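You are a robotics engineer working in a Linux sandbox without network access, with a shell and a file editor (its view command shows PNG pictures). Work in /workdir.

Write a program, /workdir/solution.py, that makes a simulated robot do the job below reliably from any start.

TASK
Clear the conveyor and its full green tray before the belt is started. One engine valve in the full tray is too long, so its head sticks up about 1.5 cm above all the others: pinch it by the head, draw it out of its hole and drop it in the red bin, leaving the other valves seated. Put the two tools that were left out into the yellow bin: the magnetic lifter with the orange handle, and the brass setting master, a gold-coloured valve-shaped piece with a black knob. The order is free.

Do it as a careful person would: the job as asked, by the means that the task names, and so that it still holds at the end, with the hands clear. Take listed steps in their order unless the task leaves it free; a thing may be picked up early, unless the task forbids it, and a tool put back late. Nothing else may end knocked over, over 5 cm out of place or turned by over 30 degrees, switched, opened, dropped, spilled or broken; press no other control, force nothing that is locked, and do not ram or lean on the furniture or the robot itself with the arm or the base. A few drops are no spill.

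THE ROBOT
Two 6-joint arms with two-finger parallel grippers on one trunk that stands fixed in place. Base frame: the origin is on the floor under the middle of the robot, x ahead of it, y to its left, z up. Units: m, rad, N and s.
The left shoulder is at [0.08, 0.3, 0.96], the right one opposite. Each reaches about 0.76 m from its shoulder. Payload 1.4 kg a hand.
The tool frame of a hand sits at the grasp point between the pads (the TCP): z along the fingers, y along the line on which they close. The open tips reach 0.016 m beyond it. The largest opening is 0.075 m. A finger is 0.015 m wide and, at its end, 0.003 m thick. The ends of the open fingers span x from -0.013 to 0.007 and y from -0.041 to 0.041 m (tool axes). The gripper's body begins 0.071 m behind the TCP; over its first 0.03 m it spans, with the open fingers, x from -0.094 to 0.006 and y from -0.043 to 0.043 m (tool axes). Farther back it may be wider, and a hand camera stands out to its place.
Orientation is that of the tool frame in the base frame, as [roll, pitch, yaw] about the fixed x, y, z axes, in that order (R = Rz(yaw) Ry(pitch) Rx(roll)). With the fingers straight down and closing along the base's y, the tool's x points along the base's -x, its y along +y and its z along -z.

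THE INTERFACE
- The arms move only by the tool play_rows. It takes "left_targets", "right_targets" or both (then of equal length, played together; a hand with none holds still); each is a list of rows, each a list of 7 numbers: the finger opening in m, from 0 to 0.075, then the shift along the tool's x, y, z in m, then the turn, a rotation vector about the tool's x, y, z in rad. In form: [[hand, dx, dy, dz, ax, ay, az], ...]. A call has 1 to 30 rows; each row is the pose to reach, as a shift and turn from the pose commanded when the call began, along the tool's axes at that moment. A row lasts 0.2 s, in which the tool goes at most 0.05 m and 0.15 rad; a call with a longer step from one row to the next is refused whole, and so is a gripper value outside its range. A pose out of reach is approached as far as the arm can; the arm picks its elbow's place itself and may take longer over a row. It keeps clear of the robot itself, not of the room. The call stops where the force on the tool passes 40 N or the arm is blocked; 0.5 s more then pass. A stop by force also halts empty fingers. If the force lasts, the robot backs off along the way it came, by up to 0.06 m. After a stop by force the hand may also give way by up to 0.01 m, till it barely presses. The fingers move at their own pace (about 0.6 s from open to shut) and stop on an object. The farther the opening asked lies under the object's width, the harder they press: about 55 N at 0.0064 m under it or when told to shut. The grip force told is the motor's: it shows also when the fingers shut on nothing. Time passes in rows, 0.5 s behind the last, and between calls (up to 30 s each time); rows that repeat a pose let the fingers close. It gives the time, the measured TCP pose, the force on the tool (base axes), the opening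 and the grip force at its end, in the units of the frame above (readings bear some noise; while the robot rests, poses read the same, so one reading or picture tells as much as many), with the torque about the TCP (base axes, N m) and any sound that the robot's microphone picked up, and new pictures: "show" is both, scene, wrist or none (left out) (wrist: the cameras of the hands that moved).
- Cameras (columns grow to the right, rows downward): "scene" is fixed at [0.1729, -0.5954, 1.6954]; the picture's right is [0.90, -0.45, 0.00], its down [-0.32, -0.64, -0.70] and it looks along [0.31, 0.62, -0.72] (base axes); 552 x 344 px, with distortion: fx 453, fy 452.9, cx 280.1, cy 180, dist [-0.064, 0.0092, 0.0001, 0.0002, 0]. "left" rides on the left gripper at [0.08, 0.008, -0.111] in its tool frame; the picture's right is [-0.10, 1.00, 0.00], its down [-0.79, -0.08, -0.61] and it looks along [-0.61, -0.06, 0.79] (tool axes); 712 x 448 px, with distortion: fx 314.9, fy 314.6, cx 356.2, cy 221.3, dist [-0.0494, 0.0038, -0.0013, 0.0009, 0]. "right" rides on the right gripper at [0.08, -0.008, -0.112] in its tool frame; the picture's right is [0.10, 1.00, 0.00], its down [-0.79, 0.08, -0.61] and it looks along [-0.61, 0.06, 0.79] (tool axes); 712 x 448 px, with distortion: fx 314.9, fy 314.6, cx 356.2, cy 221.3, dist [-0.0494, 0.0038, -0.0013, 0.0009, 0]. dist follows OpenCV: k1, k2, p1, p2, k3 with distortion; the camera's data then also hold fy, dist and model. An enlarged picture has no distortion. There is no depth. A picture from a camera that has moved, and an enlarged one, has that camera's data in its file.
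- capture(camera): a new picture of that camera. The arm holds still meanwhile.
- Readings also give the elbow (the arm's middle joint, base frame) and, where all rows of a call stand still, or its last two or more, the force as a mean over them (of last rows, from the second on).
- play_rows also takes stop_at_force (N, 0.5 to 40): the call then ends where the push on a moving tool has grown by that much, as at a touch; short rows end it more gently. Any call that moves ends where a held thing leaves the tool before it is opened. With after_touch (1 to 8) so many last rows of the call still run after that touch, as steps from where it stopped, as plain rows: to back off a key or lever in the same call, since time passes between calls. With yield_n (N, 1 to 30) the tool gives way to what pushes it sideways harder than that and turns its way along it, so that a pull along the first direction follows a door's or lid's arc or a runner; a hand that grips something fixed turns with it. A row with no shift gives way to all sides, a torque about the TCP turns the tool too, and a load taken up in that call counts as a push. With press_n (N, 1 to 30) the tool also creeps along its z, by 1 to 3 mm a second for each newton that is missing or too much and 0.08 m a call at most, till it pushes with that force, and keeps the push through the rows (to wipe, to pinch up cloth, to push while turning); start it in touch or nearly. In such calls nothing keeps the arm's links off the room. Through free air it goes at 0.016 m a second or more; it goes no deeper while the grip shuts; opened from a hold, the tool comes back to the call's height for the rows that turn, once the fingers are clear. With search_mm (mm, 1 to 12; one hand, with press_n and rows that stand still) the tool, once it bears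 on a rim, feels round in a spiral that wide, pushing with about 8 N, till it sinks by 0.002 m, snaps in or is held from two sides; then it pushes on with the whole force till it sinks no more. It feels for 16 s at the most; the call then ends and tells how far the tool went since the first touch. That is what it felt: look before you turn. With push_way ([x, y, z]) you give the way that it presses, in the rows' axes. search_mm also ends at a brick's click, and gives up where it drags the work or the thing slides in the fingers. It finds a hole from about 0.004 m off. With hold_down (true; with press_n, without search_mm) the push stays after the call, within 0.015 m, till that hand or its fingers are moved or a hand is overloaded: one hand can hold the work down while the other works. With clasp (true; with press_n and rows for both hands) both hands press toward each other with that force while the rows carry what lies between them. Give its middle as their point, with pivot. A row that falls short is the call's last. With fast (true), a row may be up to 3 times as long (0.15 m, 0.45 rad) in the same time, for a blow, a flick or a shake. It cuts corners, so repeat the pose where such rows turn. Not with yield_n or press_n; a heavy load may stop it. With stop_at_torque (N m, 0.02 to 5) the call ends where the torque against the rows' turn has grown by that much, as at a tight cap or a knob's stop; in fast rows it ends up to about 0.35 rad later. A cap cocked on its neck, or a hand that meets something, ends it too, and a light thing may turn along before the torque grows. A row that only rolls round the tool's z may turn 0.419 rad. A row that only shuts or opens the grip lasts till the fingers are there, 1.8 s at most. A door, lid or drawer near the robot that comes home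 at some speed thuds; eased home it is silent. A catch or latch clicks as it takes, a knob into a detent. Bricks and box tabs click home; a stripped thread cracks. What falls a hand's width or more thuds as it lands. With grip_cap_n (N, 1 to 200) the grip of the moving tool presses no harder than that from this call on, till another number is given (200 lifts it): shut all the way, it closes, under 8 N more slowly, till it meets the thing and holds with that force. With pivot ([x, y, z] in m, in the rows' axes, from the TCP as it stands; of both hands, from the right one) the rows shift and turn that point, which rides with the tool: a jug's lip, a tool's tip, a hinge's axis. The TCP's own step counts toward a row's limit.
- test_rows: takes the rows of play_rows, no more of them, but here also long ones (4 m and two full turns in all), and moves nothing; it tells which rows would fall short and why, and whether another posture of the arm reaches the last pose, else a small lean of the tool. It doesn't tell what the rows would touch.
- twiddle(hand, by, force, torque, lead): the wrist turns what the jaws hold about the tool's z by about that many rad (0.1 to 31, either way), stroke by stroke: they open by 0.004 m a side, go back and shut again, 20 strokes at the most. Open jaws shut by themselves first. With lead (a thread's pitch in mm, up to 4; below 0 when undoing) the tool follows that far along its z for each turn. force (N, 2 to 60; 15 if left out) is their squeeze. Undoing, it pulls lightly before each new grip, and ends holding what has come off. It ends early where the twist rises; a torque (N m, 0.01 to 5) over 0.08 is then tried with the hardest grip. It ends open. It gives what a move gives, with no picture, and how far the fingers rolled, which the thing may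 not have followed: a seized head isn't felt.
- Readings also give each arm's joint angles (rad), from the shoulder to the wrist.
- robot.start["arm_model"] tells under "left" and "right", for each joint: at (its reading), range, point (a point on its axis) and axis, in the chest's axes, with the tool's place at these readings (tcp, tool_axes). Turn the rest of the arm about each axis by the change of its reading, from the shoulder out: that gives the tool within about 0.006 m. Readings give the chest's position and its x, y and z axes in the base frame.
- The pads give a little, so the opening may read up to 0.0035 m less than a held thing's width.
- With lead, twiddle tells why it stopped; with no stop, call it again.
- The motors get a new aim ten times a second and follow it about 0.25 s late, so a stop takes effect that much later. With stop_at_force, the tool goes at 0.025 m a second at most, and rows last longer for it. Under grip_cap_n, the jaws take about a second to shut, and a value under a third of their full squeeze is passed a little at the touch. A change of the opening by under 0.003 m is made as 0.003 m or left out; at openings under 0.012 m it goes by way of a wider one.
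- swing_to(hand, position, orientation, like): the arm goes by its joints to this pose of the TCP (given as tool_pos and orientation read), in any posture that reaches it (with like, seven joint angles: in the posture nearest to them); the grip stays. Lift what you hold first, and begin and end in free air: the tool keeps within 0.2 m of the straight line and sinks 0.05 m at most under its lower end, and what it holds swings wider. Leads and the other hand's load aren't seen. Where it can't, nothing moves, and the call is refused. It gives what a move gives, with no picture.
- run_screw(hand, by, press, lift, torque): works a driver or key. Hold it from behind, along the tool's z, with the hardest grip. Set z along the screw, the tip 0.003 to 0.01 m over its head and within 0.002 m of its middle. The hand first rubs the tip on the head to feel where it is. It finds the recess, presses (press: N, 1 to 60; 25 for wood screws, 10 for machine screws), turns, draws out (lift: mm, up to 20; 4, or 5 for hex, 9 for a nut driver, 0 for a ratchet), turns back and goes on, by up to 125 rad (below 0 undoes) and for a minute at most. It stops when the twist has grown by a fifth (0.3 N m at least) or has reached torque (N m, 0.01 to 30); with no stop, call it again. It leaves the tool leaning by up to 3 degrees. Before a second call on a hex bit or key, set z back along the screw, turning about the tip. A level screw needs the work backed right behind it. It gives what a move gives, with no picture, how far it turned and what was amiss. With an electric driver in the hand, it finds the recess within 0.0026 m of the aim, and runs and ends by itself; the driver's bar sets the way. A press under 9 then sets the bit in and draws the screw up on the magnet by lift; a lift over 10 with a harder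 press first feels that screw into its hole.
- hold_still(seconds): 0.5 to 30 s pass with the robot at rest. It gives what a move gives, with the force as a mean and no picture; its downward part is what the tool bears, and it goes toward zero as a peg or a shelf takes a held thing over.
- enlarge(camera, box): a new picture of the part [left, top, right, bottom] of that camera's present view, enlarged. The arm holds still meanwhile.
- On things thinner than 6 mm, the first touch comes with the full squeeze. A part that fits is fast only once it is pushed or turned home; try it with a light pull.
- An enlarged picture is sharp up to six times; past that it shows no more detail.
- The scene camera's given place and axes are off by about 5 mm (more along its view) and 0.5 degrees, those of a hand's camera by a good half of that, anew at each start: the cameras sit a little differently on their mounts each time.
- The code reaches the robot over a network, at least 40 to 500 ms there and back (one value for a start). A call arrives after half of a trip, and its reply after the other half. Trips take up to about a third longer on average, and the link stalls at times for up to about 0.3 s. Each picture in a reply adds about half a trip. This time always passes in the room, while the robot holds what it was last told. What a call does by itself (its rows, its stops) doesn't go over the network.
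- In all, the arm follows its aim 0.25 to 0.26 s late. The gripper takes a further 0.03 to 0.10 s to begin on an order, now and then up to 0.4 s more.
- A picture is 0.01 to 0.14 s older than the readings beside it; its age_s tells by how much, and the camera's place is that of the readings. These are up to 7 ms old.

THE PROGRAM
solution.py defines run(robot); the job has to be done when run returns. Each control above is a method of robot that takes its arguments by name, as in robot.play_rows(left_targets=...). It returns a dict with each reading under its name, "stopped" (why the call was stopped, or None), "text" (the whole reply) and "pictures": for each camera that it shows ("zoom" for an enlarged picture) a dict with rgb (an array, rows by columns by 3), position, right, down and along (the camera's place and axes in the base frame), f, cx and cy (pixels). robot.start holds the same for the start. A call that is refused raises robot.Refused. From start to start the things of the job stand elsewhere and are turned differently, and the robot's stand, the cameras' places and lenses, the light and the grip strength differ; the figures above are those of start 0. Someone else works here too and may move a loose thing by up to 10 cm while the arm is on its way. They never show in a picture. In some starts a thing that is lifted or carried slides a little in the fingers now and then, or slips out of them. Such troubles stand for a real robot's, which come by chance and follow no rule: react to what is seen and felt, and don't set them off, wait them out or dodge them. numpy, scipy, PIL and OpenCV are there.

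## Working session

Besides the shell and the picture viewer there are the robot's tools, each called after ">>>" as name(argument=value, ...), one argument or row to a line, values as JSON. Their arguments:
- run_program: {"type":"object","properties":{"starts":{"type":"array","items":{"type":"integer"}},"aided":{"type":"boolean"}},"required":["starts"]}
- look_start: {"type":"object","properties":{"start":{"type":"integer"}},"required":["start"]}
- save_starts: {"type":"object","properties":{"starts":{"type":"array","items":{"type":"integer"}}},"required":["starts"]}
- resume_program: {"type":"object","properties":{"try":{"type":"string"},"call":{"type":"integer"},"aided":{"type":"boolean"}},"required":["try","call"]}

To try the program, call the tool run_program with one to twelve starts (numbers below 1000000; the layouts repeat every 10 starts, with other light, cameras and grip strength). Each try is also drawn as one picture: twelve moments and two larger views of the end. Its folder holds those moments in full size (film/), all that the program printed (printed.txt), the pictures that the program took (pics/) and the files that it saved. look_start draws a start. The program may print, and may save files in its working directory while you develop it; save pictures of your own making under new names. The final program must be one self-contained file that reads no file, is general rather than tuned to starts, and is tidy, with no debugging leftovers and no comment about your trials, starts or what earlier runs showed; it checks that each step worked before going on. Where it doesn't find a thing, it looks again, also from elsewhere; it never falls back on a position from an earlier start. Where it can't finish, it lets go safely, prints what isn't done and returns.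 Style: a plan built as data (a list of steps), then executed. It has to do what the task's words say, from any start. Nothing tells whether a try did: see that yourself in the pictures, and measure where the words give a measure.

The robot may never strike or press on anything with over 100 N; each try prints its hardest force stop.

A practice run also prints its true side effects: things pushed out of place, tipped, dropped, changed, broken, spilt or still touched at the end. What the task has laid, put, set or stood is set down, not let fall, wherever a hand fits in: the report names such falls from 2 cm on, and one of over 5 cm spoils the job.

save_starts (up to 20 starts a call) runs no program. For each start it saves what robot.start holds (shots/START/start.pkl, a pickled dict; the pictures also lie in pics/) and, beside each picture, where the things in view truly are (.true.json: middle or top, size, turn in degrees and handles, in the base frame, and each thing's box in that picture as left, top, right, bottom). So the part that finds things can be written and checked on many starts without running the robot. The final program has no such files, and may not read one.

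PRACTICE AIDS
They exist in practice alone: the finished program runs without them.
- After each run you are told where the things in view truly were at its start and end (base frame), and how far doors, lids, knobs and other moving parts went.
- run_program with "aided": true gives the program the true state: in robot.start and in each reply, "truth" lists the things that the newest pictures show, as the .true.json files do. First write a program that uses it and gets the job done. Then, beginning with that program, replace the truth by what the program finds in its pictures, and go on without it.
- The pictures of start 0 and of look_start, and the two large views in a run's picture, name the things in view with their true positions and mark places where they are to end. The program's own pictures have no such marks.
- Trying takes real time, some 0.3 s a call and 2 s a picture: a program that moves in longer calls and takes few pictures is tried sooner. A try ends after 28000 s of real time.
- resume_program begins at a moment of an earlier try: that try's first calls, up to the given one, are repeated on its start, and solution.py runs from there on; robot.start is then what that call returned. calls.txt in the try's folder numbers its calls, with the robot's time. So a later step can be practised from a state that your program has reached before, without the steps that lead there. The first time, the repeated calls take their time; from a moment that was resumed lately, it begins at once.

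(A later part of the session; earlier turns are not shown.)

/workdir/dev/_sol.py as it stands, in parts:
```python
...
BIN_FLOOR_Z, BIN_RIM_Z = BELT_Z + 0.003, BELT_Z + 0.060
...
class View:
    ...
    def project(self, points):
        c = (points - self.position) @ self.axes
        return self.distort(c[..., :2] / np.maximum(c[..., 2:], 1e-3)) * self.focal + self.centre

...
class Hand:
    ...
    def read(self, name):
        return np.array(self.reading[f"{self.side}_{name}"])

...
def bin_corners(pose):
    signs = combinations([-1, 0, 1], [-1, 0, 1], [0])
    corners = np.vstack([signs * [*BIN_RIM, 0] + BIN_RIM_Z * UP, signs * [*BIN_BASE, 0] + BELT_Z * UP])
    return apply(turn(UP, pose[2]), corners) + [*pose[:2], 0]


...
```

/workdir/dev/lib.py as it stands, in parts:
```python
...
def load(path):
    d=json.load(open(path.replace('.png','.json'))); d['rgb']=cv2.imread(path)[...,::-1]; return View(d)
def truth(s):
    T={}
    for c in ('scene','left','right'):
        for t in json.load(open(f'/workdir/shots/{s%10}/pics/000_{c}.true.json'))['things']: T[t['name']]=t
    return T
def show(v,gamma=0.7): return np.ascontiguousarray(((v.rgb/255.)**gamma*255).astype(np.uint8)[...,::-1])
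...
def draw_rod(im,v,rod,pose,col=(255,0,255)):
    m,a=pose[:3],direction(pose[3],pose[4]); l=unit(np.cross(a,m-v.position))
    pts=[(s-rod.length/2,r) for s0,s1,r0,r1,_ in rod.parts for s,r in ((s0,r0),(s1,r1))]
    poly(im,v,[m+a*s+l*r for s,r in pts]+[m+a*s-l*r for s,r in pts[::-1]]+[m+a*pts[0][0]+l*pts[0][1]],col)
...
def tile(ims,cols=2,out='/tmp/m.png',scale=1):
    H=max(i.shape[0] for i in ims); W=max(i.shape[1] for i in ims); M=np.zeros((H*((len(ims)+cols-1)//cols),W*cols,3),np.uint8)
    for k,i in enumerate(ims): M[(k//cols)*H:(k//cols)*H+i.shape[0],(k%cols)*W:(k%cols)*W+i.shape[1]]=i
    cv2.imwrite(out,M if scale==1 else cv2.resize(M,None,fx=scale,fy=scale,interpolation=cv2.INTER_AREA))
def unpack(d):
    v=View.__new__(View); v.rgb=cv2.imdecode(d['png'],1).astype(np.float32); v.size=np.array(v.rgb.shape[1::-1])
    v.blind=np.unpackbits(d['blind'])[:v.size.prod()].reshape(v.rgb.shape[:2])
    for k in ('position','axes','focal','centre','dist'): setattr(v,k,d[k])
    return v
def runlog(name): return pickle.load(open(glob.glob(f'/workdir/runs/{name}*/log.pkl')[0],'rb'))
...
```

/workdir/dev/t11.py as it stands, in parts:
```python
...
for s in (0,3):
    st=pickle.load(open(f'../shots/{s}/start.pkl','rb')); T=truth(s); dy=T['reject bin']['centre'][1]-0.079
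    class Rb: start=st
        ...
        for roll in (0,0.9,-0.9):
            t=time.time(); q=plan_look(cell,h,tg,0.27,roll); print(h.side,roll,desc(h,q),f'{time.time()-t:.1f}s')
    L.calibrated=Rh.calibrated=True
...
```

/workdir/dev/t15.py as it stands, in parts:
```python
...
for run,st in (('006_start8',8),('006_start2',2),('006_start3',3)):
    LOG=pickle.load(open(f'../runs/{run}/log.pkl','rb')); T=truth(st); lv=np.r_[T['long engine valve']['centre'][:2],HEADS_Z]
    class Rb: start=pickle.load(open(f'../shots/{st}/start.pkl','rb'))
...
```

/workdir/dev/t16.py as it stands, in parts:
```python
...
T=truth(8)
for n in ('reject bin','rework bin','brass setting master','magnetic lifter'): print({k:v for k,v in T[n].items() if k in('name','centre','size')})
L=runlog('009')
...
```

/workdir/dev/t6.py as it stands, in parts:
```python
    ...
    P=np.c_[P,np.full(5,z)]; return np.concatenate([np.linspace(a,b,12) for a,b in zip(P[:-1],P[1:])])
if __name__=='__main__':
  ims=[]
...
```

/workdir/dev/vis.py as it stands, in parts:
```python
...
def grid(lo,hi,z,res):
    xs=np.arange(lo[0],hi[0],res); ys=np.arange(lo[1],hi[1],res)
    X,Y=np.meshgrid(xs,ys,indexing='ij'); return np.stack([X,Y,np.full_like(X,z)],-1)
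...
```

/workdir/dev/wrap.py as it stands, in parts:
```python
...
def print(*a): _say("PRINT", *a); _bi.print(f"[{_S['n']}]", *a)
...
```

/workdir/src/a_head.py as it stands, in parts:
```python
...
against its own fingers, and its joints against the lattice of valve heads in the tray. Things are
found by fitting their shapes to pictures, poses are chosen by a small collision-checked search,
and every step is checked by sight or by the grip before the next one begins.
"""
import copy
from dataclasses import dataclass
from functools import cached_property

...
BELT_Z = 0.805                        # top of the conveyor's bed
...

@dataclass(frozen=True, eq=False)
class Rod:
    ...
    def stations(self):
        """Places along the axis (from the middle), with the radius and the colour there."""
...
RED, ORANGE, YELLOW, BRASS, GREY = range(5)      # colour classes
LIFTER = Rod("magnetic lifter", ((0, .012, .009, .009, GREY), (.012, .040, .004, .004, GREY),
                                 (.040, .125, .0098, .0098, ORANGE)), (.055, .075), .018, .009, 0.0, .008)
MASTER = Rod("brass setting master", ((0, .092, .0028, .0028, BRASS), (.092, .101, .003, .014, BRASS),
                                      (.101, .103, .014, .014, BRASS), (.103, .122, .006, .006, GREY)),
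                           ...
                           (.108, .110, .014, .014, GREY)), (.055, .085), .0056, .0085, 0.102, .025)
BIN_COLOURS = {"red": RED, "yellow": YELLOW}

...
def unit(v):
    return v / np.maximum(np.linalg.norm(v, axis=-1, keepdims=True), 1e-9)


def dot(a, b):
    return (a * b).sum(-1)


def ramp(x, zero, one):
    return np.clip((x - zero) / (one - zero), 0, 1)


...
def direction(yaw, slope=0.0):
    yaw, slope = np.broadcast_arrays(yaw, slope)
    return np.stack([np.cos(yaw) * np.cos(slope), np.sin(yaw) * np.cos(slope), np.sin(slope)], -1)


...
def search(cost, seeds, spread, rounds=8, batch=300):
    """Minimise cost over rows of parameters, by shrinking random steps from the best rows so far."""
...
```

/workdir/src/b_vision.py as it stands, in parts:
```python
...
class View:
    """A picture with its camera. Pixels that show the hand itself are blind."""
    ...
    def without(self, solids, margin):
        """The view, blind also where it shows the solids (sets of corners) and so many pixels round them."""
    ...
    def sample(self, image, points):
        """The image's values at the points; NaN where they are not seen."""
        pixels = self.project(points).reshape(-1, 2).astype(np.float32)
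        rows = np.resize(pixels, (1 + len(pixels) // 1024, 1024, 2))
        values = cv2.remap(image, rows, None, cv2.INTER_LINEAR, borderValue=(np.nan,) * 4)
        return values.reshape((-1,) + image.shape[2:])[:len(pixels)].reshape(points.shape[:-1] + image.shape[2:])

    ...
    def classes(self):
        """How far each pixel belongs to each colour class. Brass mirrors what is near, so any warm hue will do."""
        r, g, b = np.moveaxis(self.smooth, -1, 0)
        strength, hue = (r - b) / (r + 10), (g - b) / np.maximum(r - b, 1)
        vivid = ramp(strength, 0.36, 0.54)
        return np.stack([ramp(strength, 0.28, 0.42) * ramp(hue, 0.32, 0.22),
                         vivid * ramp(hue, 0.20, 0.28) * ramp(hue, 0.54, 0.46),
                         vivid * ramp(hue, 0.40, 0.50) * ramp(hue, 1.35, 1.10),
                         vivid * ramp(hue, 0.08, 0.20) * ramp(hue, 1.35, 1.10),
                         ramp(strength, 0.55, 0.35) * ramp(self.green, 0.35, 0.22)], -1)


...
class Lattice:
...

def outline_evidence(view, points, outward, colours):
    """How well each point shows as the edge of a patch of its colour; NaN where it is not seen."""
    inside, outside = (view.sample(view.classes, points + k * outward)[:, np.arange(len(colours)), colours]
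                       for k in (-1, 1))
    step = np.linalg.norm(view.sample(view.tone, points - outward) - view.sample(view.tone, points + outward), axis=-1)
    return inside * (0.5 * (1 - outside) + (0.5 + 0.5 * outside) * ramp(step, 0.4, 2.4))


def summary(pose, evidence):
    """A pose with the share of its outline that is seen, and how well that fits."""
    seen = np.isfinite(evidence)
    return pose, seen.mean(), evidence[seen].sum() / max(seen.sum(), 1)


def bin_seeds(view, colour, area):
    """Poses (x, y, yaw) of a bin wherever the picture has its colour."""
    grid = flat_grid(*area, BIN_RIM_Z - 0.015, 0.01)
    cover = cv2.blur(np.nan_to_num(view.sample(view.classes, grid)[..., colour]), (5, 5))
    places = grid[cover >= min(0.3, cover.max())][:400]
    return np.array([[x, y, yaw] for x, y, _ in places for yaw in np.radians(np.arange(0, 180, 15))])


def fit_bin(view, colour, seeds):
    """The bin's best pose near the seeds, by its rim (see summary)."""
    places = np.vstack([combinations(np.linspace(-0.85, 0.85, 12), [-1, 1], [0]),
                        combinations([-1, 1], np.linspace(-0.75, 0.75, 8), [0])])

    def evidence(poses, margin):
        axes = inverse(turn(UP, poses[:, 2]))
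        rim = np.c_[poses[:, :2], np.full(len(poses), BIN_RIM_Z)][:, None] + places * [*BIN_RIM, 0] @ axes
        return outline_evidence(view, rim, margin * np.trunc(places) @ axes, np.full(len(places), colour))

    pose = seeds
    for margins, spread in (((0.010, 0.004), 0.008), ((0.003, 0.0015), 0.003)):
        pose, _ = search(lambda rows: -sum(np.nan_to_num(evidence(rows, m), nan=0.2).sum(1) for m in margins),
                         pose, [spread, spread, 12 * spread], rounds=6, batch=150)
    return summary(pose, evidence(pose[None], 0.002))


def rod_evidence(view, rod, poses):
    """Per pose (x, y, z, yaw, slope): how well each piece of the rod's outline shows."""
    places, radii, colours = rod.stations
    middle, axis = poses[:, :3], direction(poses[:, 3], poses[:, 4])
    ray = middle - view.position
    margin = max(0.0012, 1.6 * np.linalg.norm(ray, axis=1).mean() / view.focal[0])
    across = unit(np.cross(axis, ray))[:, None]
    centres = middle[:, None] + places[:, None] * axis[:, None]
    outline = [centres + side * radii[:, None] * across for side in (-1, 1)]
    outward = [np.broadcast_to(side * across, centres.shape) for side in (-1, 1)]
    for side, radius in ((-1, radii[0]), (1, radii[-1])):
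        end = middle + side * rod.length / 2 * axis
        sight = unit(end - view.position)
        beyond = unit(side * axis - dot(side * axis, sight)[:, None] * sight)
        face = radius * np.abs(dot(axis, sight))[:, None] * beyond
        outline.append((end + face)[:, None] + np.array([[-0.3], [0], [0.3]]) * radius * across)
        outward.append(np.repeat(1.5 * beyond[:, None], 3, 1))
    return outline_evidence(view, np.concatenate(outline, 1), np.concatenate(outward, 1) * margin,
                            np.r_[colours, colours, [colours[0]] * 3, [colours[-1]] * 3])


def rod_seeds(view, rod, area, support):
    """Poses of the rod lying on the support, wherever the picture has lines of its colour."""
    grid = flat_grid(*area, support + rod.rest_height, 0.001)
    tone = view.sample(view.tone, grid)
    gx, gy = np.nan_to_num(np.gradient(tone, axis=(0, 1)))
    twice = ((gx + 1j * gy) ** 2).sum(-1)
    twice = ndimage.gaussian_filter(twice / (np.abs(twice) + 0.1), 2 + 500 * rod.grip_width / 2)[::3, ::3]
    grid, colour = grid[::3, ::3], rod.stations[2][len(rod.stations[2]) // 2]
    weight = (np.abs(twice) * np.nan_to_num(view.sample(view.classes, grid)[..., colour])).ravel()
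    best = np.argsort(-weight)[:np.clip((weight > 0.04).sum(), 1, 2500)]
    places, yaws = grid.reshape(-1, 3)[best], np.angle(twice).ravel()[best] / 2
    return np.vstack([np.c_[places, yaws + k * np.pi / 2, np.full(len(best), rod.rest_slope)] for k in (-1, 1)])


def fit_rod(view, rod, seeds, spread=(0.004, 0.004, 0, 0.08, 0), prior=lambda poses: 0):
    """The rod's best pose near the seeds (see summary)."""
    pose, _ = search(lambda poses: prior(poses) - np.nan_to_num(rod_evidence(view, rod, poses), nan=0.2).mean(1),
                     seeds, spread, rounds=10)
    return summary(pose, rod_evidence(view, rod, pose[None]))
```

View /tmp/m.png

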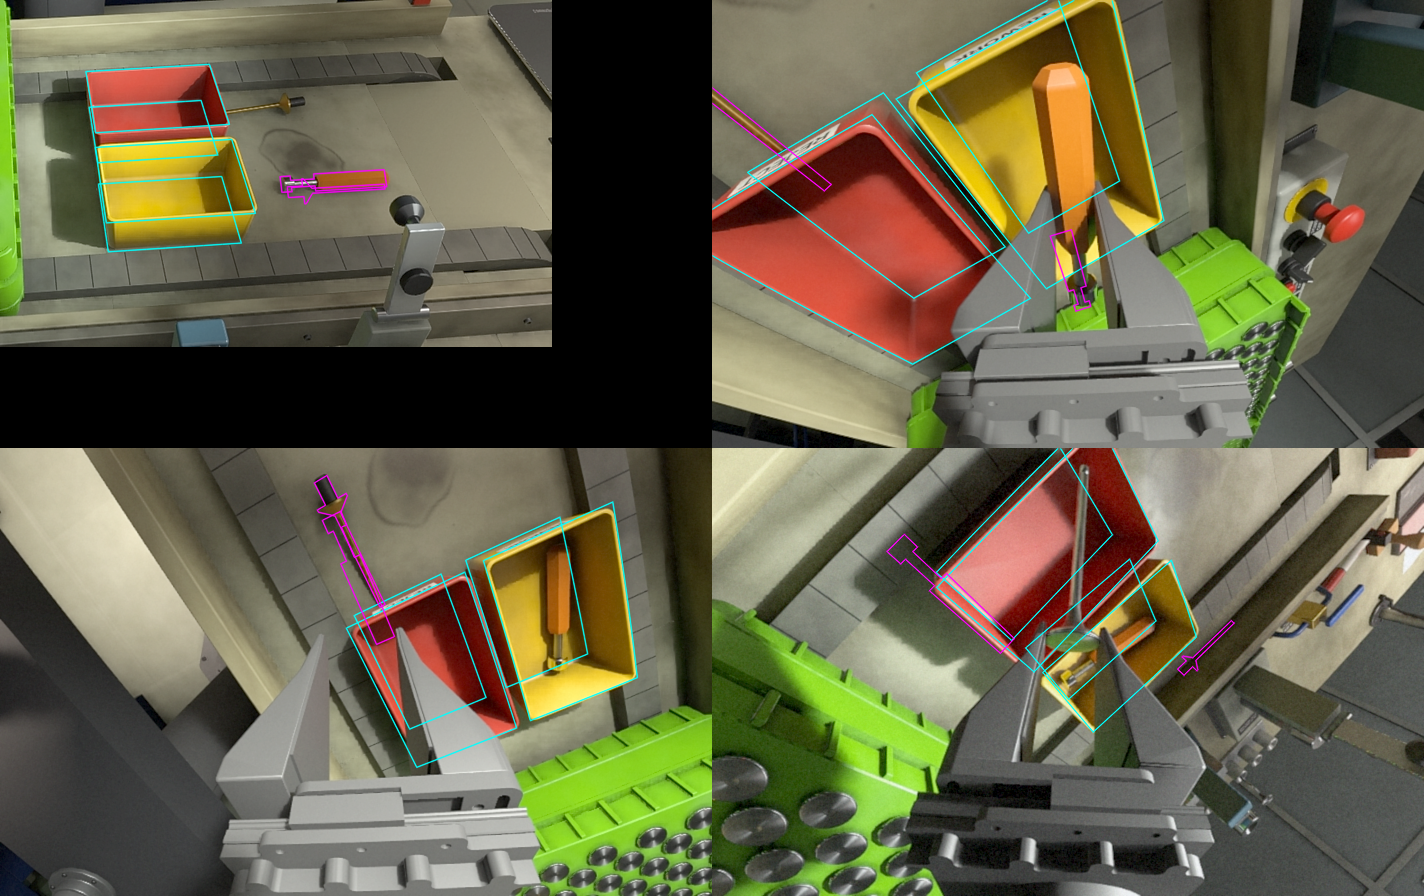

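```bash
cd /workdir; python3 - <<'E'
p='src/a_head.py'; s=open(p).read()
i=s.index('@dataclass(frozen=True, eq=False)'); j=s.index('BIN_COLOURS =')
s=s[:i]+'''RED, ORANGE, YELLOW, BRASS, BLACK, STEEL = range(6)      # colour classes
Part = namedtuple("Part", "start end radius colour taper", defaults=[0.0])


@dataclass(frozen=True, eq=False)
class Rod:
    """A long round thing, made of parts that are given from its tip on."""
    name: str
    parts: tuple
    grip_span: tuple                  # where along it the fingers may close
    grip_width: float
    rest_height: float                # of its middle, and its slope, when it lies on a flat
    rest_slope: float
    easy_fall: float                  # how far its higher end may well sink when it is let go

    @property
    def length(self):
        return self.parts[-1].end

    @cached_property
    def outline(self):
        """Points of the outline. Columns: the part, the place from the middle, the offset across, and at a
        part's end the way out along the axis and how far its round face and its taper reach that way."""
        rows = []
        for k, (start, end, radius, _, taper) in enumerate(self.parts):
            rows += [(k, place, side * radius, 0, 0, 0)
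                     for place in np.arange(start + taper + 0.001, end, 0.003) for side in (-1, 1)]
            for way, place, slant in ((-1, start + taper, taper), (1, end, 0)):
                covered = self.parts[k + way].radius if 0 <= k + way < len(self.parts) else -1
                rows += [(k, place, share * radius, way, radius * np.sqrt(1 - share ** 2), slant * (1 - abs(share)))
                         for share in (-0.8, -0.6, -0.4, 0, 0.4, 0.6, 0.8) if abs(share) * radius > covered + 0.001]
        return (np.array(rows) - [0, self.length / 2, 0, 0, 0, 0]).T

    def balls(self, middle, axis):
        """Centres and radii of balls that fill the thing."""
        rows = [(place, part.radius) for part in self.parts
                for place in np.arange(part.end, part.start + part.taper, -0.007)]
        places, radii = np.array(rows).T
        places = np.clip(places, 0.4 * radii, self.length - 0.4 * radii) - self.length / 2
        return middle + places[:, None] * axis, radii


LIFTER = Rod("magnetic lifter", (Part(0, .012, .009, STEEL), Part(.012, .040, .004, STEEL),
                                 Part(.040, .125, .0098, ORANGE)), (.055, .075), .018, .009, 0.0, .008)
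MASTER = Rod("brass setting master", (Part(0, .092, .0028, BRASS), Part(.092, .103, .014, BRASS, .009),
                                      Part(.103, .122, .006, BLACK)), (.055, .080), .0056, .0095, 0.108, .008)
VALVE = Rod("long valve", (Part(0, .099, .0028, STEEL), Part(.099, .110, .014, STEEL, .009)),
            (.055, .085), .0056, .0085, 0.102, .025)
'''+s[j:]
s=s.replace('import copy\n','import copy\nfrom collections import namedtuple\n')
open(p,'w').write(s)

p='src/b_vision.py'; s=open(p).read()
s=s.replace('''                         ramp(strength, 0.55, 0.35) * ramp(self.green, 0.35, 0.22)], -1)''','''                         ramp(r / np.median(self.rgb[..., 0]), 0.85, 0.5) * ramp(strength, 0.55, 0.4),
                         ramp(self.green, 0.35, 0.22)], -1)''')
i=s.index('def rod_evidence'); j=s.index('def rod_seeds')
s=s[:i]+'''def rod_evidence(view, rod, poses):
    """Per pose (x, y, z, yaw, slope): how well the rod shows, from 0 to 1. Each of its parts has to."""
    part, place, offset, way, face, taper = rod.outline
    axis = direction(poses[:, 3], poses[:, 4])[:, None]
    centres = poses[:, None, :3] + place[:, None] * axis
    sight = unit(centres - view.position)
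    across = unit(np.cross(axis, sight))
    onward = way[:, None] * np.cross(sight, across)
    reach = np.maximum(face * np.abs(dot(axis, sight)), taper * np.abs(dot(axis, onward)))
    margin = max(0.0012, 1.6 * np.linalg.norm(poses[:, :3] - view.position, axis=1).mean() / view.focal[0])
    outward = margin * (1.3 * onward + (np.sign(offset) * (way == 0))[:, None] * across)
    found = outline_evidence(view, centres + offset[:, None] * across + reach[..., None] * onward, outward,
                             [rod.parts[int(k)].colour for k in part])
    means = [np.nan_to_num(found[:, part == k], nan=0.25).mean(1) + 0.02 for k in range(len(rod.parts))]
    return np.exp(np.average(np.log(means), 0, np.sqrt(np.bincount(part.astype(int)))))


'''+s[j:]
s=s.replace("grid, colour = grid[::3, ::3], rod.stations[2][len(rod.stations[2]) // 2]","grid, colour = grid[::3, ::3], max(rod.parts, key=lambda part: part.end - part.start).colour")
i=s.index('def fit_rod')
s=s[:i]+'''def fit_rod(view, rod, seeds, spread=(0.004, 0.004, 0, 0.08, 0), prior=lambda poses: 0):
    """The rod's best pose near the seeds, and how well it shows there."""
    pose, _ = search(lambda poses: prior(poses) - rod_evidence(view, rod, poses), seeds, spread, rounds=10)
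    return pose, rod_evidence(view, rod, pose[None])[0]
'''
i=s.index('def summary'); j=s.index('def bin_seeds')
s=s[:i]+s[j:]
s=s.replace('''    return summary(pose, evidence(pose[None], 0.002))''','''    found = evidence(pose[None], 0.002)
    seen = np.isfinite(found)
    return pose, seen.mean(), found[seen].sum() / max(seen.sum(), 1)''').replace('''"""The bin's best pose near the seeds, by its rim (see summary)."""''','''"""The bin's best pose near the seeds, the share of its rim that is seen, and how well that fits."""''')
open(p,'w').write(s)

p='dev/lib.py'; s=open(p).read()
s=s.replace("pts=[(s-rod.length/2,r) for s0,s1,r0,r1,_ in rod.parts for s,r in ((s0,r0),(s1,r1))]","pts=[(s-rod.length/2,r) for s0,s1,r0,_,t in rod.parts for s,r in ((s0,0.003 if t else r0),(s0+t,r0),(s1,r0))]")
open(p,'w').write(s)
E
cd dev; cat > t17.py <<'E'
from lib import *
ims=[]
def report(v,T,off,tag,keep):
    im=show(v); out=[]; bins=[]
    for c,n in ((RED,'reject bin'),(YELLOW,'rework bin')):
        tp=np.r_[np.array(T[n]['centre'][:2])+off,np.radians(T[n]['yaw'])]; loc=fit_bin(v,c,tp); bins.append(loc[0] if loc[1]>0.5 else tp)
    w=v.without([bin_corners(b) for b in bins],3)
    for rod,n in ((LIFTER,'magnetic lifter'),(MASTER,'brass setting master'),(VALVE,'long engine valve')):
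      for u in (w,v):
        t=time.time(); pose,fit=fit_rod(u,rod,rod_seeds(u,rod,((0.35,-0.1),(0.75,0.6)),BELT_Z)); draw_rod(im,v,rod,pose)
        out.append(f'{n[:3]} {((pose[:2]-T[n]["centre"][:2]-off)*1000).round()} {np.degrees(pose[3])%360:.0f} {fit:.2f}'.replace('.]',']').replace('. ',' '))
    print(tag,' | '.join(out),f'{time.time()-t:.1f}s')
    if keep: ims.append(im)
for s in range(0,12,1):
    st=pickle.load(open(f'../shots/{s}/start.pkl','rb')); report(View(st['pictures']['scene']),truth(s),np.zeros(2),f's{s}',0)
L=runlog('009')
for k in (1,5,6,7,8,10,11,12,13,14,15,16,28,29,30):
    d=L['views'][k]; report(unpack(d['view']),d['truth'],np.array([-0.0145,0.010]),f'v{k}',k in (1,5,13,30))
tile(ims)
E
python3 t17.py
```

```text
s0 mag [-13  12] 84 0.70 | mag [-14  -6] 85 0.85 | bra [108  66] 264 0.64 | bra [   6 -193] 183 0.65 | lon [-114  860] 352 1.00 | lon [ 41 489] 183 1.02 0.6s
s1 mag [ 3 -0] 266 0.68 | mag [ 4 16] 93 0.80 | bra [122  74] 270 0.57 | bra [  86 -126] 266 0.79 | lon [112 852] 6 0.98 | lon [ 35 355] 351 0.99 0.6s
s2 mag [-5 -5] 90 0.82 | mag [-5 -5] 90 0.82 | bra [129  71] 280 0.62 | bra [ 125 -310] 0 0.80 | lon [ 17 573] 284 0.92 | lon [  3 370] 179 0.92 0.6s
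s3 mag [-3 -4] 90 0.93 | mag [-3 -5] 90 0.93 | bra [-4 -4] 91 0.45 | bra [ 181 -213] 259 0.75 | lon [123 713] 91 0.91 | lon [  5 428] 182 0.99 0.6s
s4 mag [ 5 -3] 91 0.86 | mag [ 6 -3] 89 0.85 | bra [ 3 -6] 91 0.76 | bra [  79 -134] 85 0.81 | lon [  6 561] 272 0.84 | lon [ 28 429] 0 0.97 0.6s
s5 mag [17 17] 87 0.69 | mag [15 -2] 87 0.74 | bra [134  83] 264 0.48 | bra [ 150 -190] 193 0.67 | lon [-211  832] 41 1.01 | lon [ 62 490] 180 1.00 0.6s
s6 mag [ 6 14] 89 0.89 | mag [ 6 14] 89 0.89 | bra [ 6 10] 92 0.49 | bra [  71 -161] 268 0.67 | lon [132 734] 94 0.89 | lon [-119  303] 183 0.97 0.6s
s7 mag [-2 -1] 89 0.78 | mag [-2 -1] 89 0.78 | bra [-3 -6] 91 0.66 | bra [ 192 -120] 86 0.75 | lon [  0 575] 89 0.81 | lon [-96 412] 354 0.97 0.5s
s8 mag [-16  22] 92 0.85 | mag [-16  22] 91 0.85 | bra [-17  16] 92 0.47 | bra [   3 -201] 191 0.67 | lon [-16 248] 178 0.88 | lon [-89 361] 272 0.95 0.6s
s9 mag [-5  8] 89 0.89 | mag [-4 -4] 90 0.90 | bra [-6  2] 91 0.46 | bra [  70 -158] 277 0.72 | lon [124 723] 92 0.86 | lon [-128  314] 182 0.97 0.6s
s10 mag [13 24] 88 0.71 | mag [13 10] 87 0.93 | bra [131  80] 270 0.59 | bra [  95 -139] 267 0.83 | lon [121 864] 7 0.96 | lon [-82 334] 360 0.99 0.6s
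s11 mag [11  9] 270 0.68 | mag [12 16] 270 0.65 | bra [9 4] 91 0.67 | bra [  86 -106] 86 0.78 | lon [ 12 585] 90 0.80 | lon [-46 337] 272 0.99 0.6s
v1 mag [-2  3] 90 0.84 | mag [-2  3] 90 0.84 | bra [-2  1] 91 0.72 | bra [ 133 -210] 356 0.60 | lon [ -5 234] 180 0.76 | lon [-71 350] 275 0.88 0.6s
v5 mag [-7  4] 87 0.79 | mag [-7  4] 87 0.79 | bra [110  83] 270 0.50 | bra [127 -73] 184 0.59 | lon [ -4 566] 273 0.72 | lon [-54 353] 273 0.87 0.6s
v6 mag [-6  7] 91 0.69 | mag [-6  7] 91 0.69 | bra [-4  2] 91 0.70 | bra [-4  2] 91 0.70 | lon [ -5 568] 269 0.67 | lon [ -5 568] 269 0.67 0.6s
v7 mag [-6  5] 89 0.72 | mag [-6  5] 89 0.72 | bra [-4  1] 91 0.75 | bra [-4  1] 91 0.75 | lon [ -5 573] 89 0.69 | lon [ -5 572] 271 0.69 0.6s
v8 mag [-6  5] 90 0.63 | mag [-6  5] 90 0.63 | bra [-3  0] 91 0.72 | bra [-3  0] 91 0.72 | lon [ -6 559] 271 0.68 | lon [ -6 559] 271 0.68 0.6s
v10 mag [-128   56] 273 0.31 | mag [  -7 -118] 74 0.66 | bra [  3 -51] 90 0.38 | bra [ 211 -109] 93 0.57 | lon [154 255] 264 0.60 | lon [-62 387] 87 0.86 0.6s
v11 mag [-106   70] 359 0.28 | mag [  1 -10] 75 0.63 | bra [ 48 -63] 182 0.28 | bra [ 94 -67] 180 0.52 | lon [150 224] 263 0.55 | lon [ 40 390] 78 0.76 0.6s
v12 mag [-164   84] 95 0.29 | mag [-4 -7] 77 0.82 | bra [  5 -65] 94 0.32 | bra [169 -68] 359 0.54 | lon [154 246] 264 0.54 | lon [-62 387] 87 0.88 0.6s
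v13 mag [-170  120] 267 0.41 | mag [-8 -4] 75 0.89 | bra [-5 -1] 90 0.87 | bra [-6 -1] 91 0.92 | lon [-119  492] 90 0.79 | lon [ 29 388] 79 0.94 0.6s
v14 mag [-161  138] 273 0.35 | mag [-3  1] 260 0.63 | bra [-6 -0] 90 0.71 | bra [-6  0] 90 0.70 | lon [-159  363] 90 0.69 | lon [ 47 358] 84 0.91 0.6s
v15 mag [-172  123] 265 0.48 | mag [-6 -7] 250 0.50 | bra [-6 -0] 90 0.92 | bra [-6 -0] 90 0.92 | lon [-120  492] 91 0.84 | lon [-120  493] 90 0.80 0.7s
v16 mag [-169  130] 272 0.47 | mag [-150   97] 271 0.35 | bra [-6 -1] 90 0.84 | bra [-6 -1] 90 0.83 | lon [-119  492] 90 0.82 | lon [ 76 383] 162 0.79 0.6s
v28 mag [-153  -67] 0 0.37 | mag [12 21] 77 0.65 | bra [ 160 -216] 178 0.32 | bra [ 159 -204] 174 0.58 | lon [231 363] 98 0.89 | lon [49 -4] 94 0.94 0.7s
v29 mag [ -50 -116] 3 0.34 | mag [19  3] 73 0.75 | bra [ 282 -280] 112 0.39 | bra [171 -72] 96 0.58 | lon [-77 -45] 92 0.66 | lon [ 35 -11] 282 0.87 0.7s
v30 mag [-193   -4] 90 0.28 | mag [16  7] 75 0.98 | bra [ 287 -194] 264 0.37 | bra [288 -67] 91 0.67 | lon [-126 -116] 272 0.65 | lon [ -8 -19] 265 0.94 0.7s
```

```bash
cd /workdir/dev; cat > t18.py <<'E'
from lib import *
L=runlog('009'); ims=[]
def dots(v,rod,pose,S=3):
    got={}
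    def spy(view,points,outward,colours):
        got['p']=points[0]; got['e']=real(view,points,outward,colours); return got['e']
    real=_sol.outline_evidence; _sol.outline_evidence=spy; f=rod_evidence(v,rod,pose[None])[0]; _sol.outline_evidence=real
    px=v.project(got['p']); c=px.mean(0).astype(int); lo=np.clip(c-[70,110],0,None)
    im=cv2.resize(show(v)[lo[1]:lo[1]+220,lo[0]:lo[0]+140],None,fx=S,fy=S,interpolation=cv2.INTER_CUBIC)
    for q,e in zip(px,got['e'][0]):
        cv2.circle(im,tuple(((q-lo+0.5)*S).astype(int).tolist()),2,(255,0,0) if np.isnan(e) else (0,255*e,255*(1-e)) if 0 else ((255,0,0) if np.isnan(e) else (0,int(255*e),int(255*(1-e)))),-1)
    cv2.putText(im,f'{f:.2f}',(4,20),0,0.7,(255,255,255),2); return im
if __name__=='__main__':
  for k,rod,area,sup in ((5,LIFTER,(.57,.288),BELT_Z),(7,LIFTER,(.57,.288),BELT_Z),(15,MASTER,(.448,.228),BELT_Z),(13,MASTER,(.448,.228),BELT_Z),(13,LIFTER,(.6,.085),BIN_FLOOR_Z),(30,VALVE,(.5,.095),BIN_FLOOR_Z)):
    v=unpack(L['views'][k]['view']); a=np.array(area); pose,fit=fit_rod(v,rod,rod_seeds(v,rod,(a-0.015,a+0.015),sup)); print(k,pose,fit); ims.append(dots(v,rod,pose))
  tile(ims,3)
E
python3 t18.py
```

```text
5 [0.568 0.291 0.814 1.522 0.   ] 0.78576458283532Traceback (most recent call last):
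  File "/workdir/dev/t18.py", line 15, in <module>
    v=unpack(L['views'][k]['view']); a=np.array(area); pose,fit=fit_rod(v,rod,rod_seeds(v,rod,(a-0.015,a+0.015),sup)); print(k,pose,fit); ims.append(dots(v,rod,pose))
                                                                                                                                                     ~~~~^^^^^^^^^^^^
  File "/workdir/dev/t18.py", line 7, in dots
    real=_sol.outline_evidence; _sol.outline_evidence=spy; f=rod_evidence(v,rod,pose[None])[0]; _sol.outline_evidence=real
         ^^^^
NameError: name '_sol' is not defined
```

View /tmp/m.png

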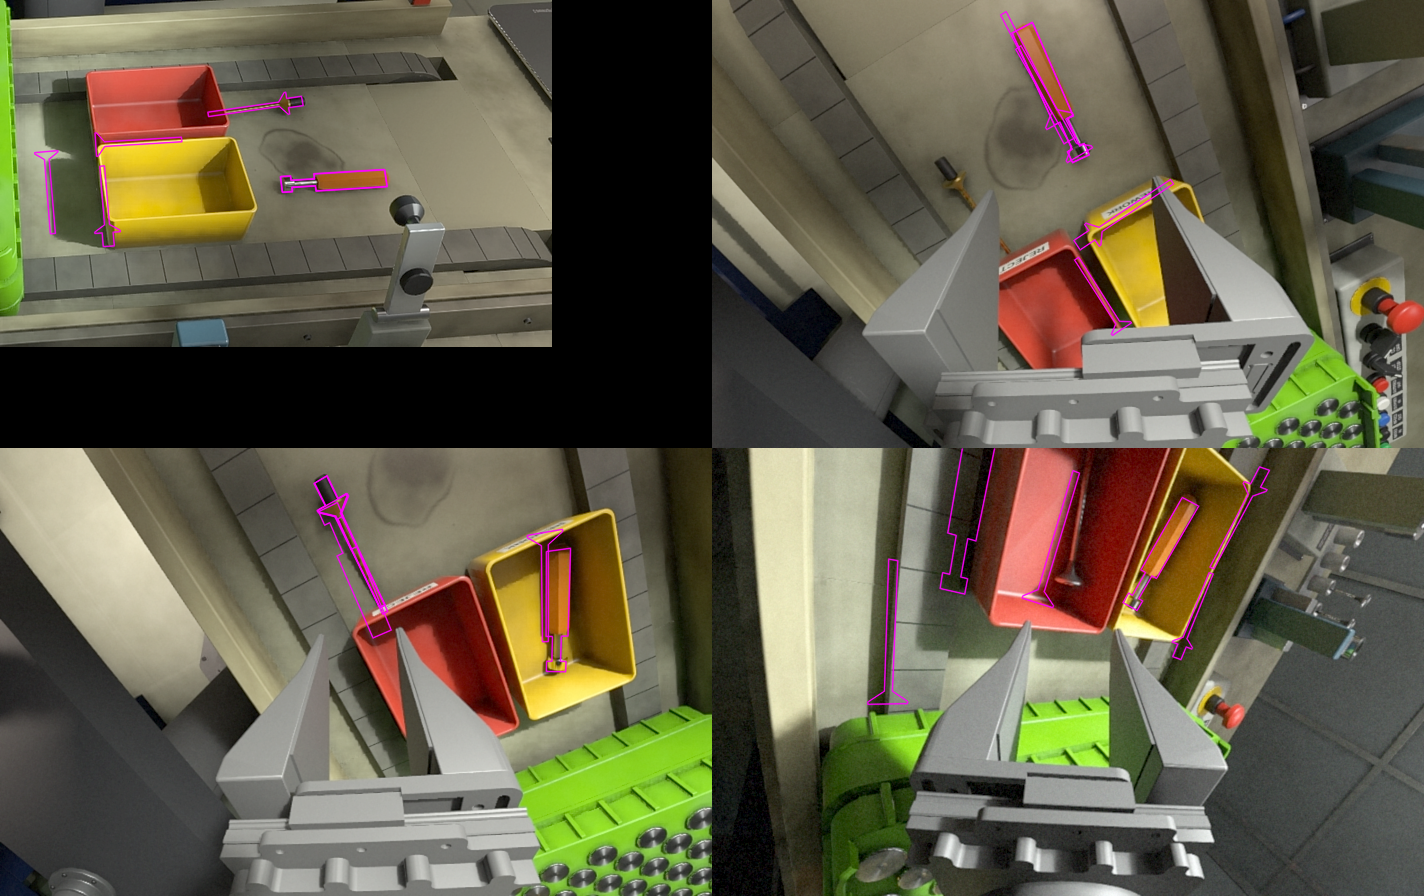

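```bash
cd /workdir/dev; sed -i 's/^from lib import \*/from lib import *\nimport _sol/' t18.py; python3 t18.py
```

```text
5 [0.568 0.291 0.814 1.522 0.   ] 0.78576458283532
7 [0.569 0.292 0.814 1.561 0.   ] 0.7157835997783989
15 [0.448 0.228 0.815 1.579 0.108] 0.9204635319293052
13 [0.448 0.227 0.815 1.575 0.108] 0.929034152816816
13 [0.601 0.082 0.817 1.311 0.   ] 0.8781459881952123
30 [ 0.491  0.076  0.817 -1.645  0.102] 0.9312211254129235
```

View /tmp/m.png

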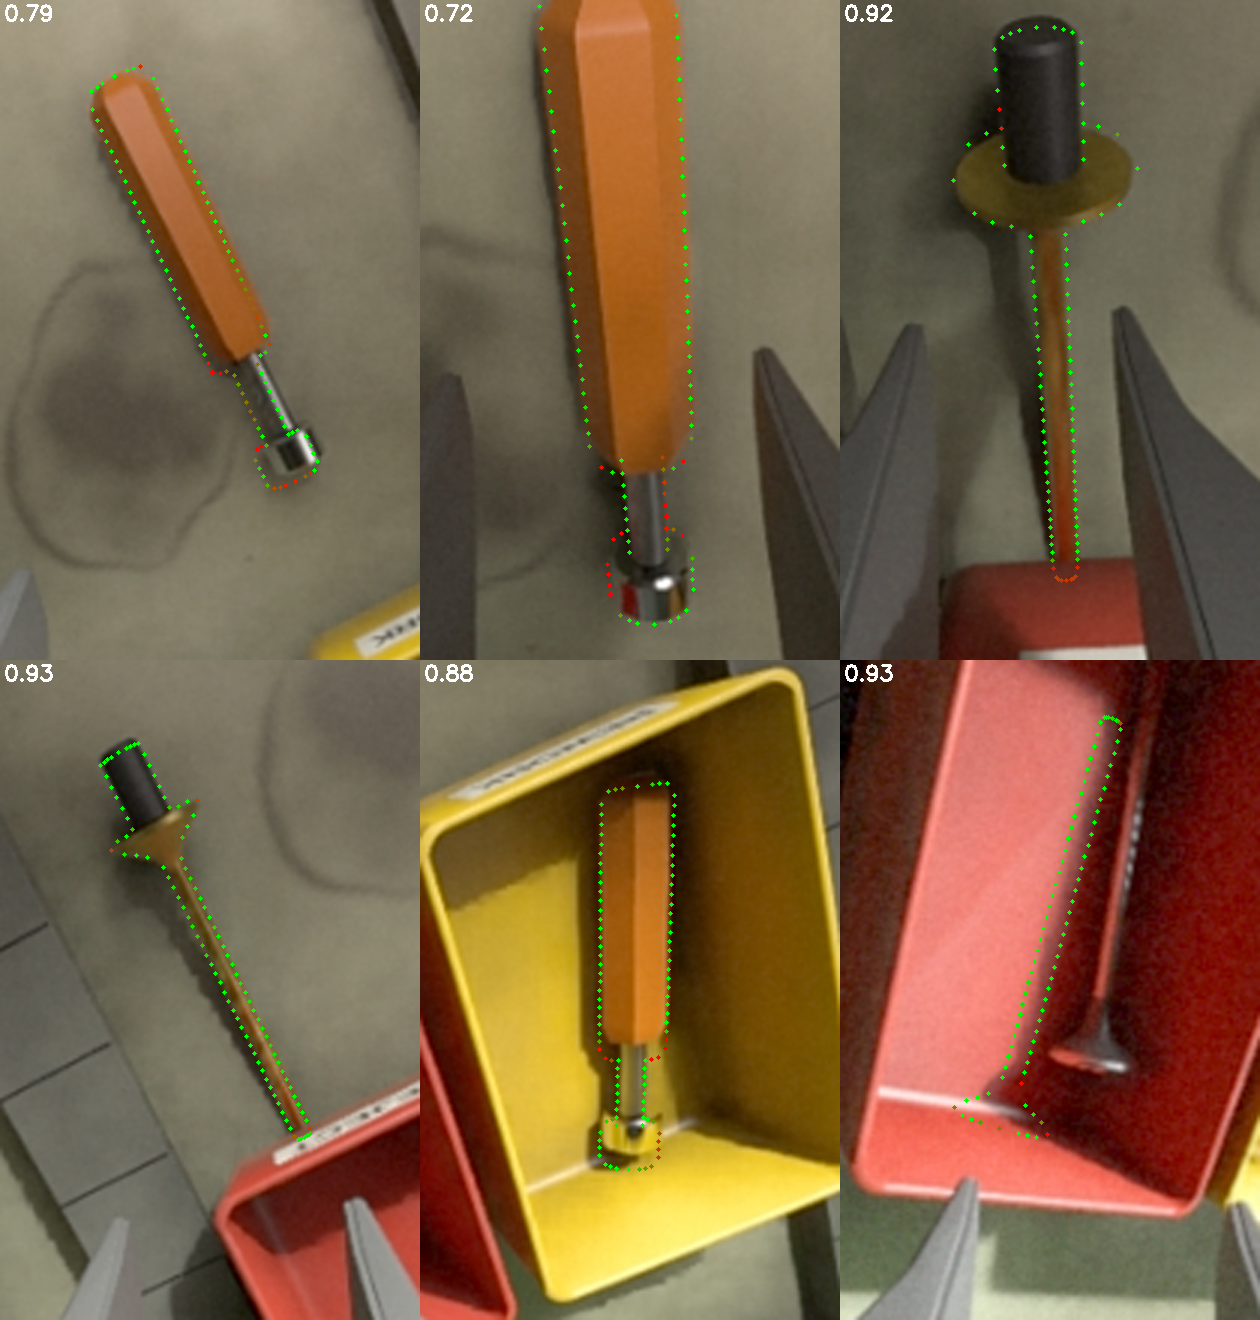

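```bash
cd /workdir; python3 - <<'E'
p='src/a_head.py'; s=open(p).read()
s=s.replace("""(Part(0, .012, .009, STEEL), Part(.012, .040, .004, STEEL),
                                 Part(.040, .125, .0098, ORANGE))""","""(Part(0, .010, .008, STEEL), Part(.010, .037, .0033, STEEL),
                                 Part(.037, .122, .0098, ORANGE))""")
open(p,'w').write(s)
p='src/b_vision.py'; s=open(p).read()
i=s.index('def outline_evidence'); j=s.index('def bin_seeds')
s=s[:i]+'''def outline_evidence(view, points, outward, colours):
    """How well each point shows as the sharp edge of a patch of its colour; NaN where it is not seen."""
    inside, outside = (view.sample(view.classes, points + k * outward)[:, np.arange(len(colours)), colours]
                       for k in (-1, 1))
    tones = view.sample(view.tone, np.stack([points + k * outward for k in (-1, 1, 2.5)]))
    across, beyond = np.linalg.norm(np.diff(tones, axis=0), axis=-1)
    step = np.maximum(across - np.nan_to_num(beyond), 0)
    return inside * (0.5 * (1 - outside) + (0.5 + 0.5 * outside) * step / (step + 0.7))


'''+s[j:]
s=s.replace('''    means = [np.nan_to_num(found[:, part == k], nan=0.25).mean(1) + 0.02 for k in range(len(rod.parts))]
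    return np.exp(np.average(np.log(means), 0, np.sqrt(np.bincount(part.astype(int)))))''','''    pieces = np.unique(2 * part + (offset > 0))[:, None] == 2 * part + (offset > 0)
    means = np.nan_to_num(found, nan=0.2) @ pieces.T / pieces.sum(1)
    return np.exp(np.average(np.log(means + 0.05), 1, pieces.sum(1) ** 0.7)) - 0.05''').replace("Each of its parts has to.","Both sides of each part have to.")
open(p,'w').write(s)
E
cd dev; sed -i 's/for s in range(0,12,1)/for s in (0,4,7,11)/' t17.py; python3 t17.py; python3 t18.py
```

```text
s0 mag [-14   8] 83 0.58 | mag [-12  -6] 91 0.71 | bra [104  64] 267 0.48 | bra [   6 -194] 188 0.47 | lon [154 877] 246 0.84 | lon [154 877] 246 0.84 1.1s
s4 mag [ 5 -4] 90 0.74 | mag [ 4 -4] 90 0.74 | bra [ 3 -6] 91 0.60 | bra [  86 -136] 93 0.65 | lon [  4 583] 91 0.68 | lon [-159  354] 91 0.81 0.8s
s7 mag [-2 -2] 90 0.65 | mag [-2 -2] 90 0.65 | bra [-4 -5] 91 0.53 | bra [  78 -133] 91 0.58 | lon [ -3 583] 92 0.67 | lon [-165  366] 91 0.80 1.0s
s11 mag [8 6] 86 0.66 | mag [8 6] 86 0.64 | bra [9 5] 91 0.53 | bra [  94 -103] 92 0.63 | lon [ 11 593] 91 0.68 | lon [-154  373] 89 0.76 1.0s
v1 mag [-2  5] 90 0.77 | mag [-2  5] 90 0.77 | bra [-2  1] 90 0.61 | bra [  44 -171] 273 0.57 | lon [164 669] 274 0.69 | lon [-153  467] 358 0.72 0.9s
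v5 mag [-5  6] 91 0.63 | mag [-5  6] 91 0.64 | bra [125 104] 90 0.38 | bra [  79 -126] 92 0.49 | lon [ 81 556] 269 0.58 | lon [-54 353] 272 0.77 1.0s
v6 mag [-6  3] 90 0.53 | mag [-6  3] 90 0.53 | bra [-4  2] 91 0.59 | bra [-4  2] 91 0.59 | lon [153 592] 96 0.48 | lon [153 592] 96 0.48 1.0s
v7 mag [-6  3] 90 0.60 | mag [-6  3] 90 0.60 | bra [-3  1] 91 0.62 | bra [-3  1] 91 0.62 | lon [-117  493] 92 0.48 | lon [150 593] 96 0.48 0.9s
v8 mag [-6  2] 90 0.60 | mag [-6  2] 90 0.60 | bra [-2  1] 91 0.54 | bra [-2  1] 91 0.54 | lon [ -7 572] 88 0.57 | lon [ -7 572] 88 0.57 0.9s
v10 mag [-127   52] 274 0.25 | mag [ -10 -116] 70 0.50 | bra [  2 -27] 91 0.32 | bra [166 -68] 1 0.50 | lon [155 232] 94 0.58 | lon [-61 387] 88 0.67 1.0s
v11 mag [-108   70] 167 0.20 | mag [ 3 -1] 74 0.47 | bra [ 281 -106] 97 0.23 | bra [169 -68] 359 0.48 | lon [152 283] 96 0.44 | lon [ 40 390] 78 0.60 1.0s
v12 mag [-165   90] 274 0.22 | mag [-1  6] 76 0.63 | bra [  4 -60] 275 0.25 | bra [  71 -145] 270 0.46 | lon [154 229] 92 0.53 | lon [-62 387] 87 0.69 1.0s
v13 mag [-168   84] 266 0.33 | mag [-7 -6] 75 0.67 | bra [-5 -1] 91 0.73 | bra [-5 -1] 90 0.77 | lon [-206  301] 272 0.65 | lon [-35 387] 92 0.75 1.0s
v14 mag [-205   -1] 264 0.30 | mag [-2  4] 254 0.46 | bra [-6  0] 90 0.57 | bra [-6  0] 90 0.57 | lon [-159  361] 90 0.62 | lon [ 78 390] 6 0.71 0.9s
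v15 mag [-158  115] 278 0.35 | mag [-65  47] 297 0.30 | bra [-6 -0] 90 0.73 | bra [-6 -0] 90 0.74 | lon [-120  491] 93 0.59 | lon [ 57 396] 170 0.62 0.8s
v16 mag [-168  114] 270 0.37 | mag [-169  140] 272 0.34 | bra [-6 -1] 90 0.71 | bra [-6 -1] 90 0.71 | lon [-120  492] 91 0.63 | lon [-119  492] 91 0.65 0.8s
v28 mag [ 36 157] 254 0.23 | mag [19 42] 251 0.40 | bra [ 160 -216] 178 0.25 | bra [257 -78] 260 0.48 | lon [232 361] 94 0.73 | lon [ 50 -21] 267 0.69 0.8s
v29 mag [-182    1] 74 0.22 | mag [18  1] 79 0.51 | bra [ 279 -276] 120 0.30 | bra [170 -71] 96 0.53 | lon [-77 -42] 92 0.55 | lon [154  47] 96 0.77 0.8s
v30 mag [-185   33] 86 0.26 | mag [15  6] 75 0.70 | bra [ -24 -143] 91 0.28 | bra [287 -66] 92 0.58 | lon [-106  -74] 94 0.52 | lon [9 4] 274 0.77 0.8s
5 [0.57  0.293 0.814 1.587 0.   ] 0.6353860437039512
7 [0.569 0.29  0.814 1.566 0.   ] 0.5976949408447253
15 [0.447 0.228 0.815 1.571 0.108] 0.7416522733509411
13 [0.448 0.227 0.815 1.577 0.108] 0.767186444682963
13 [0.601 0.081 0.817 1.312 0.   ] 0.6767739779229665
30 [ 0.508  0.098  0.817 -1.489  0.102] 0.7637018092072264
```

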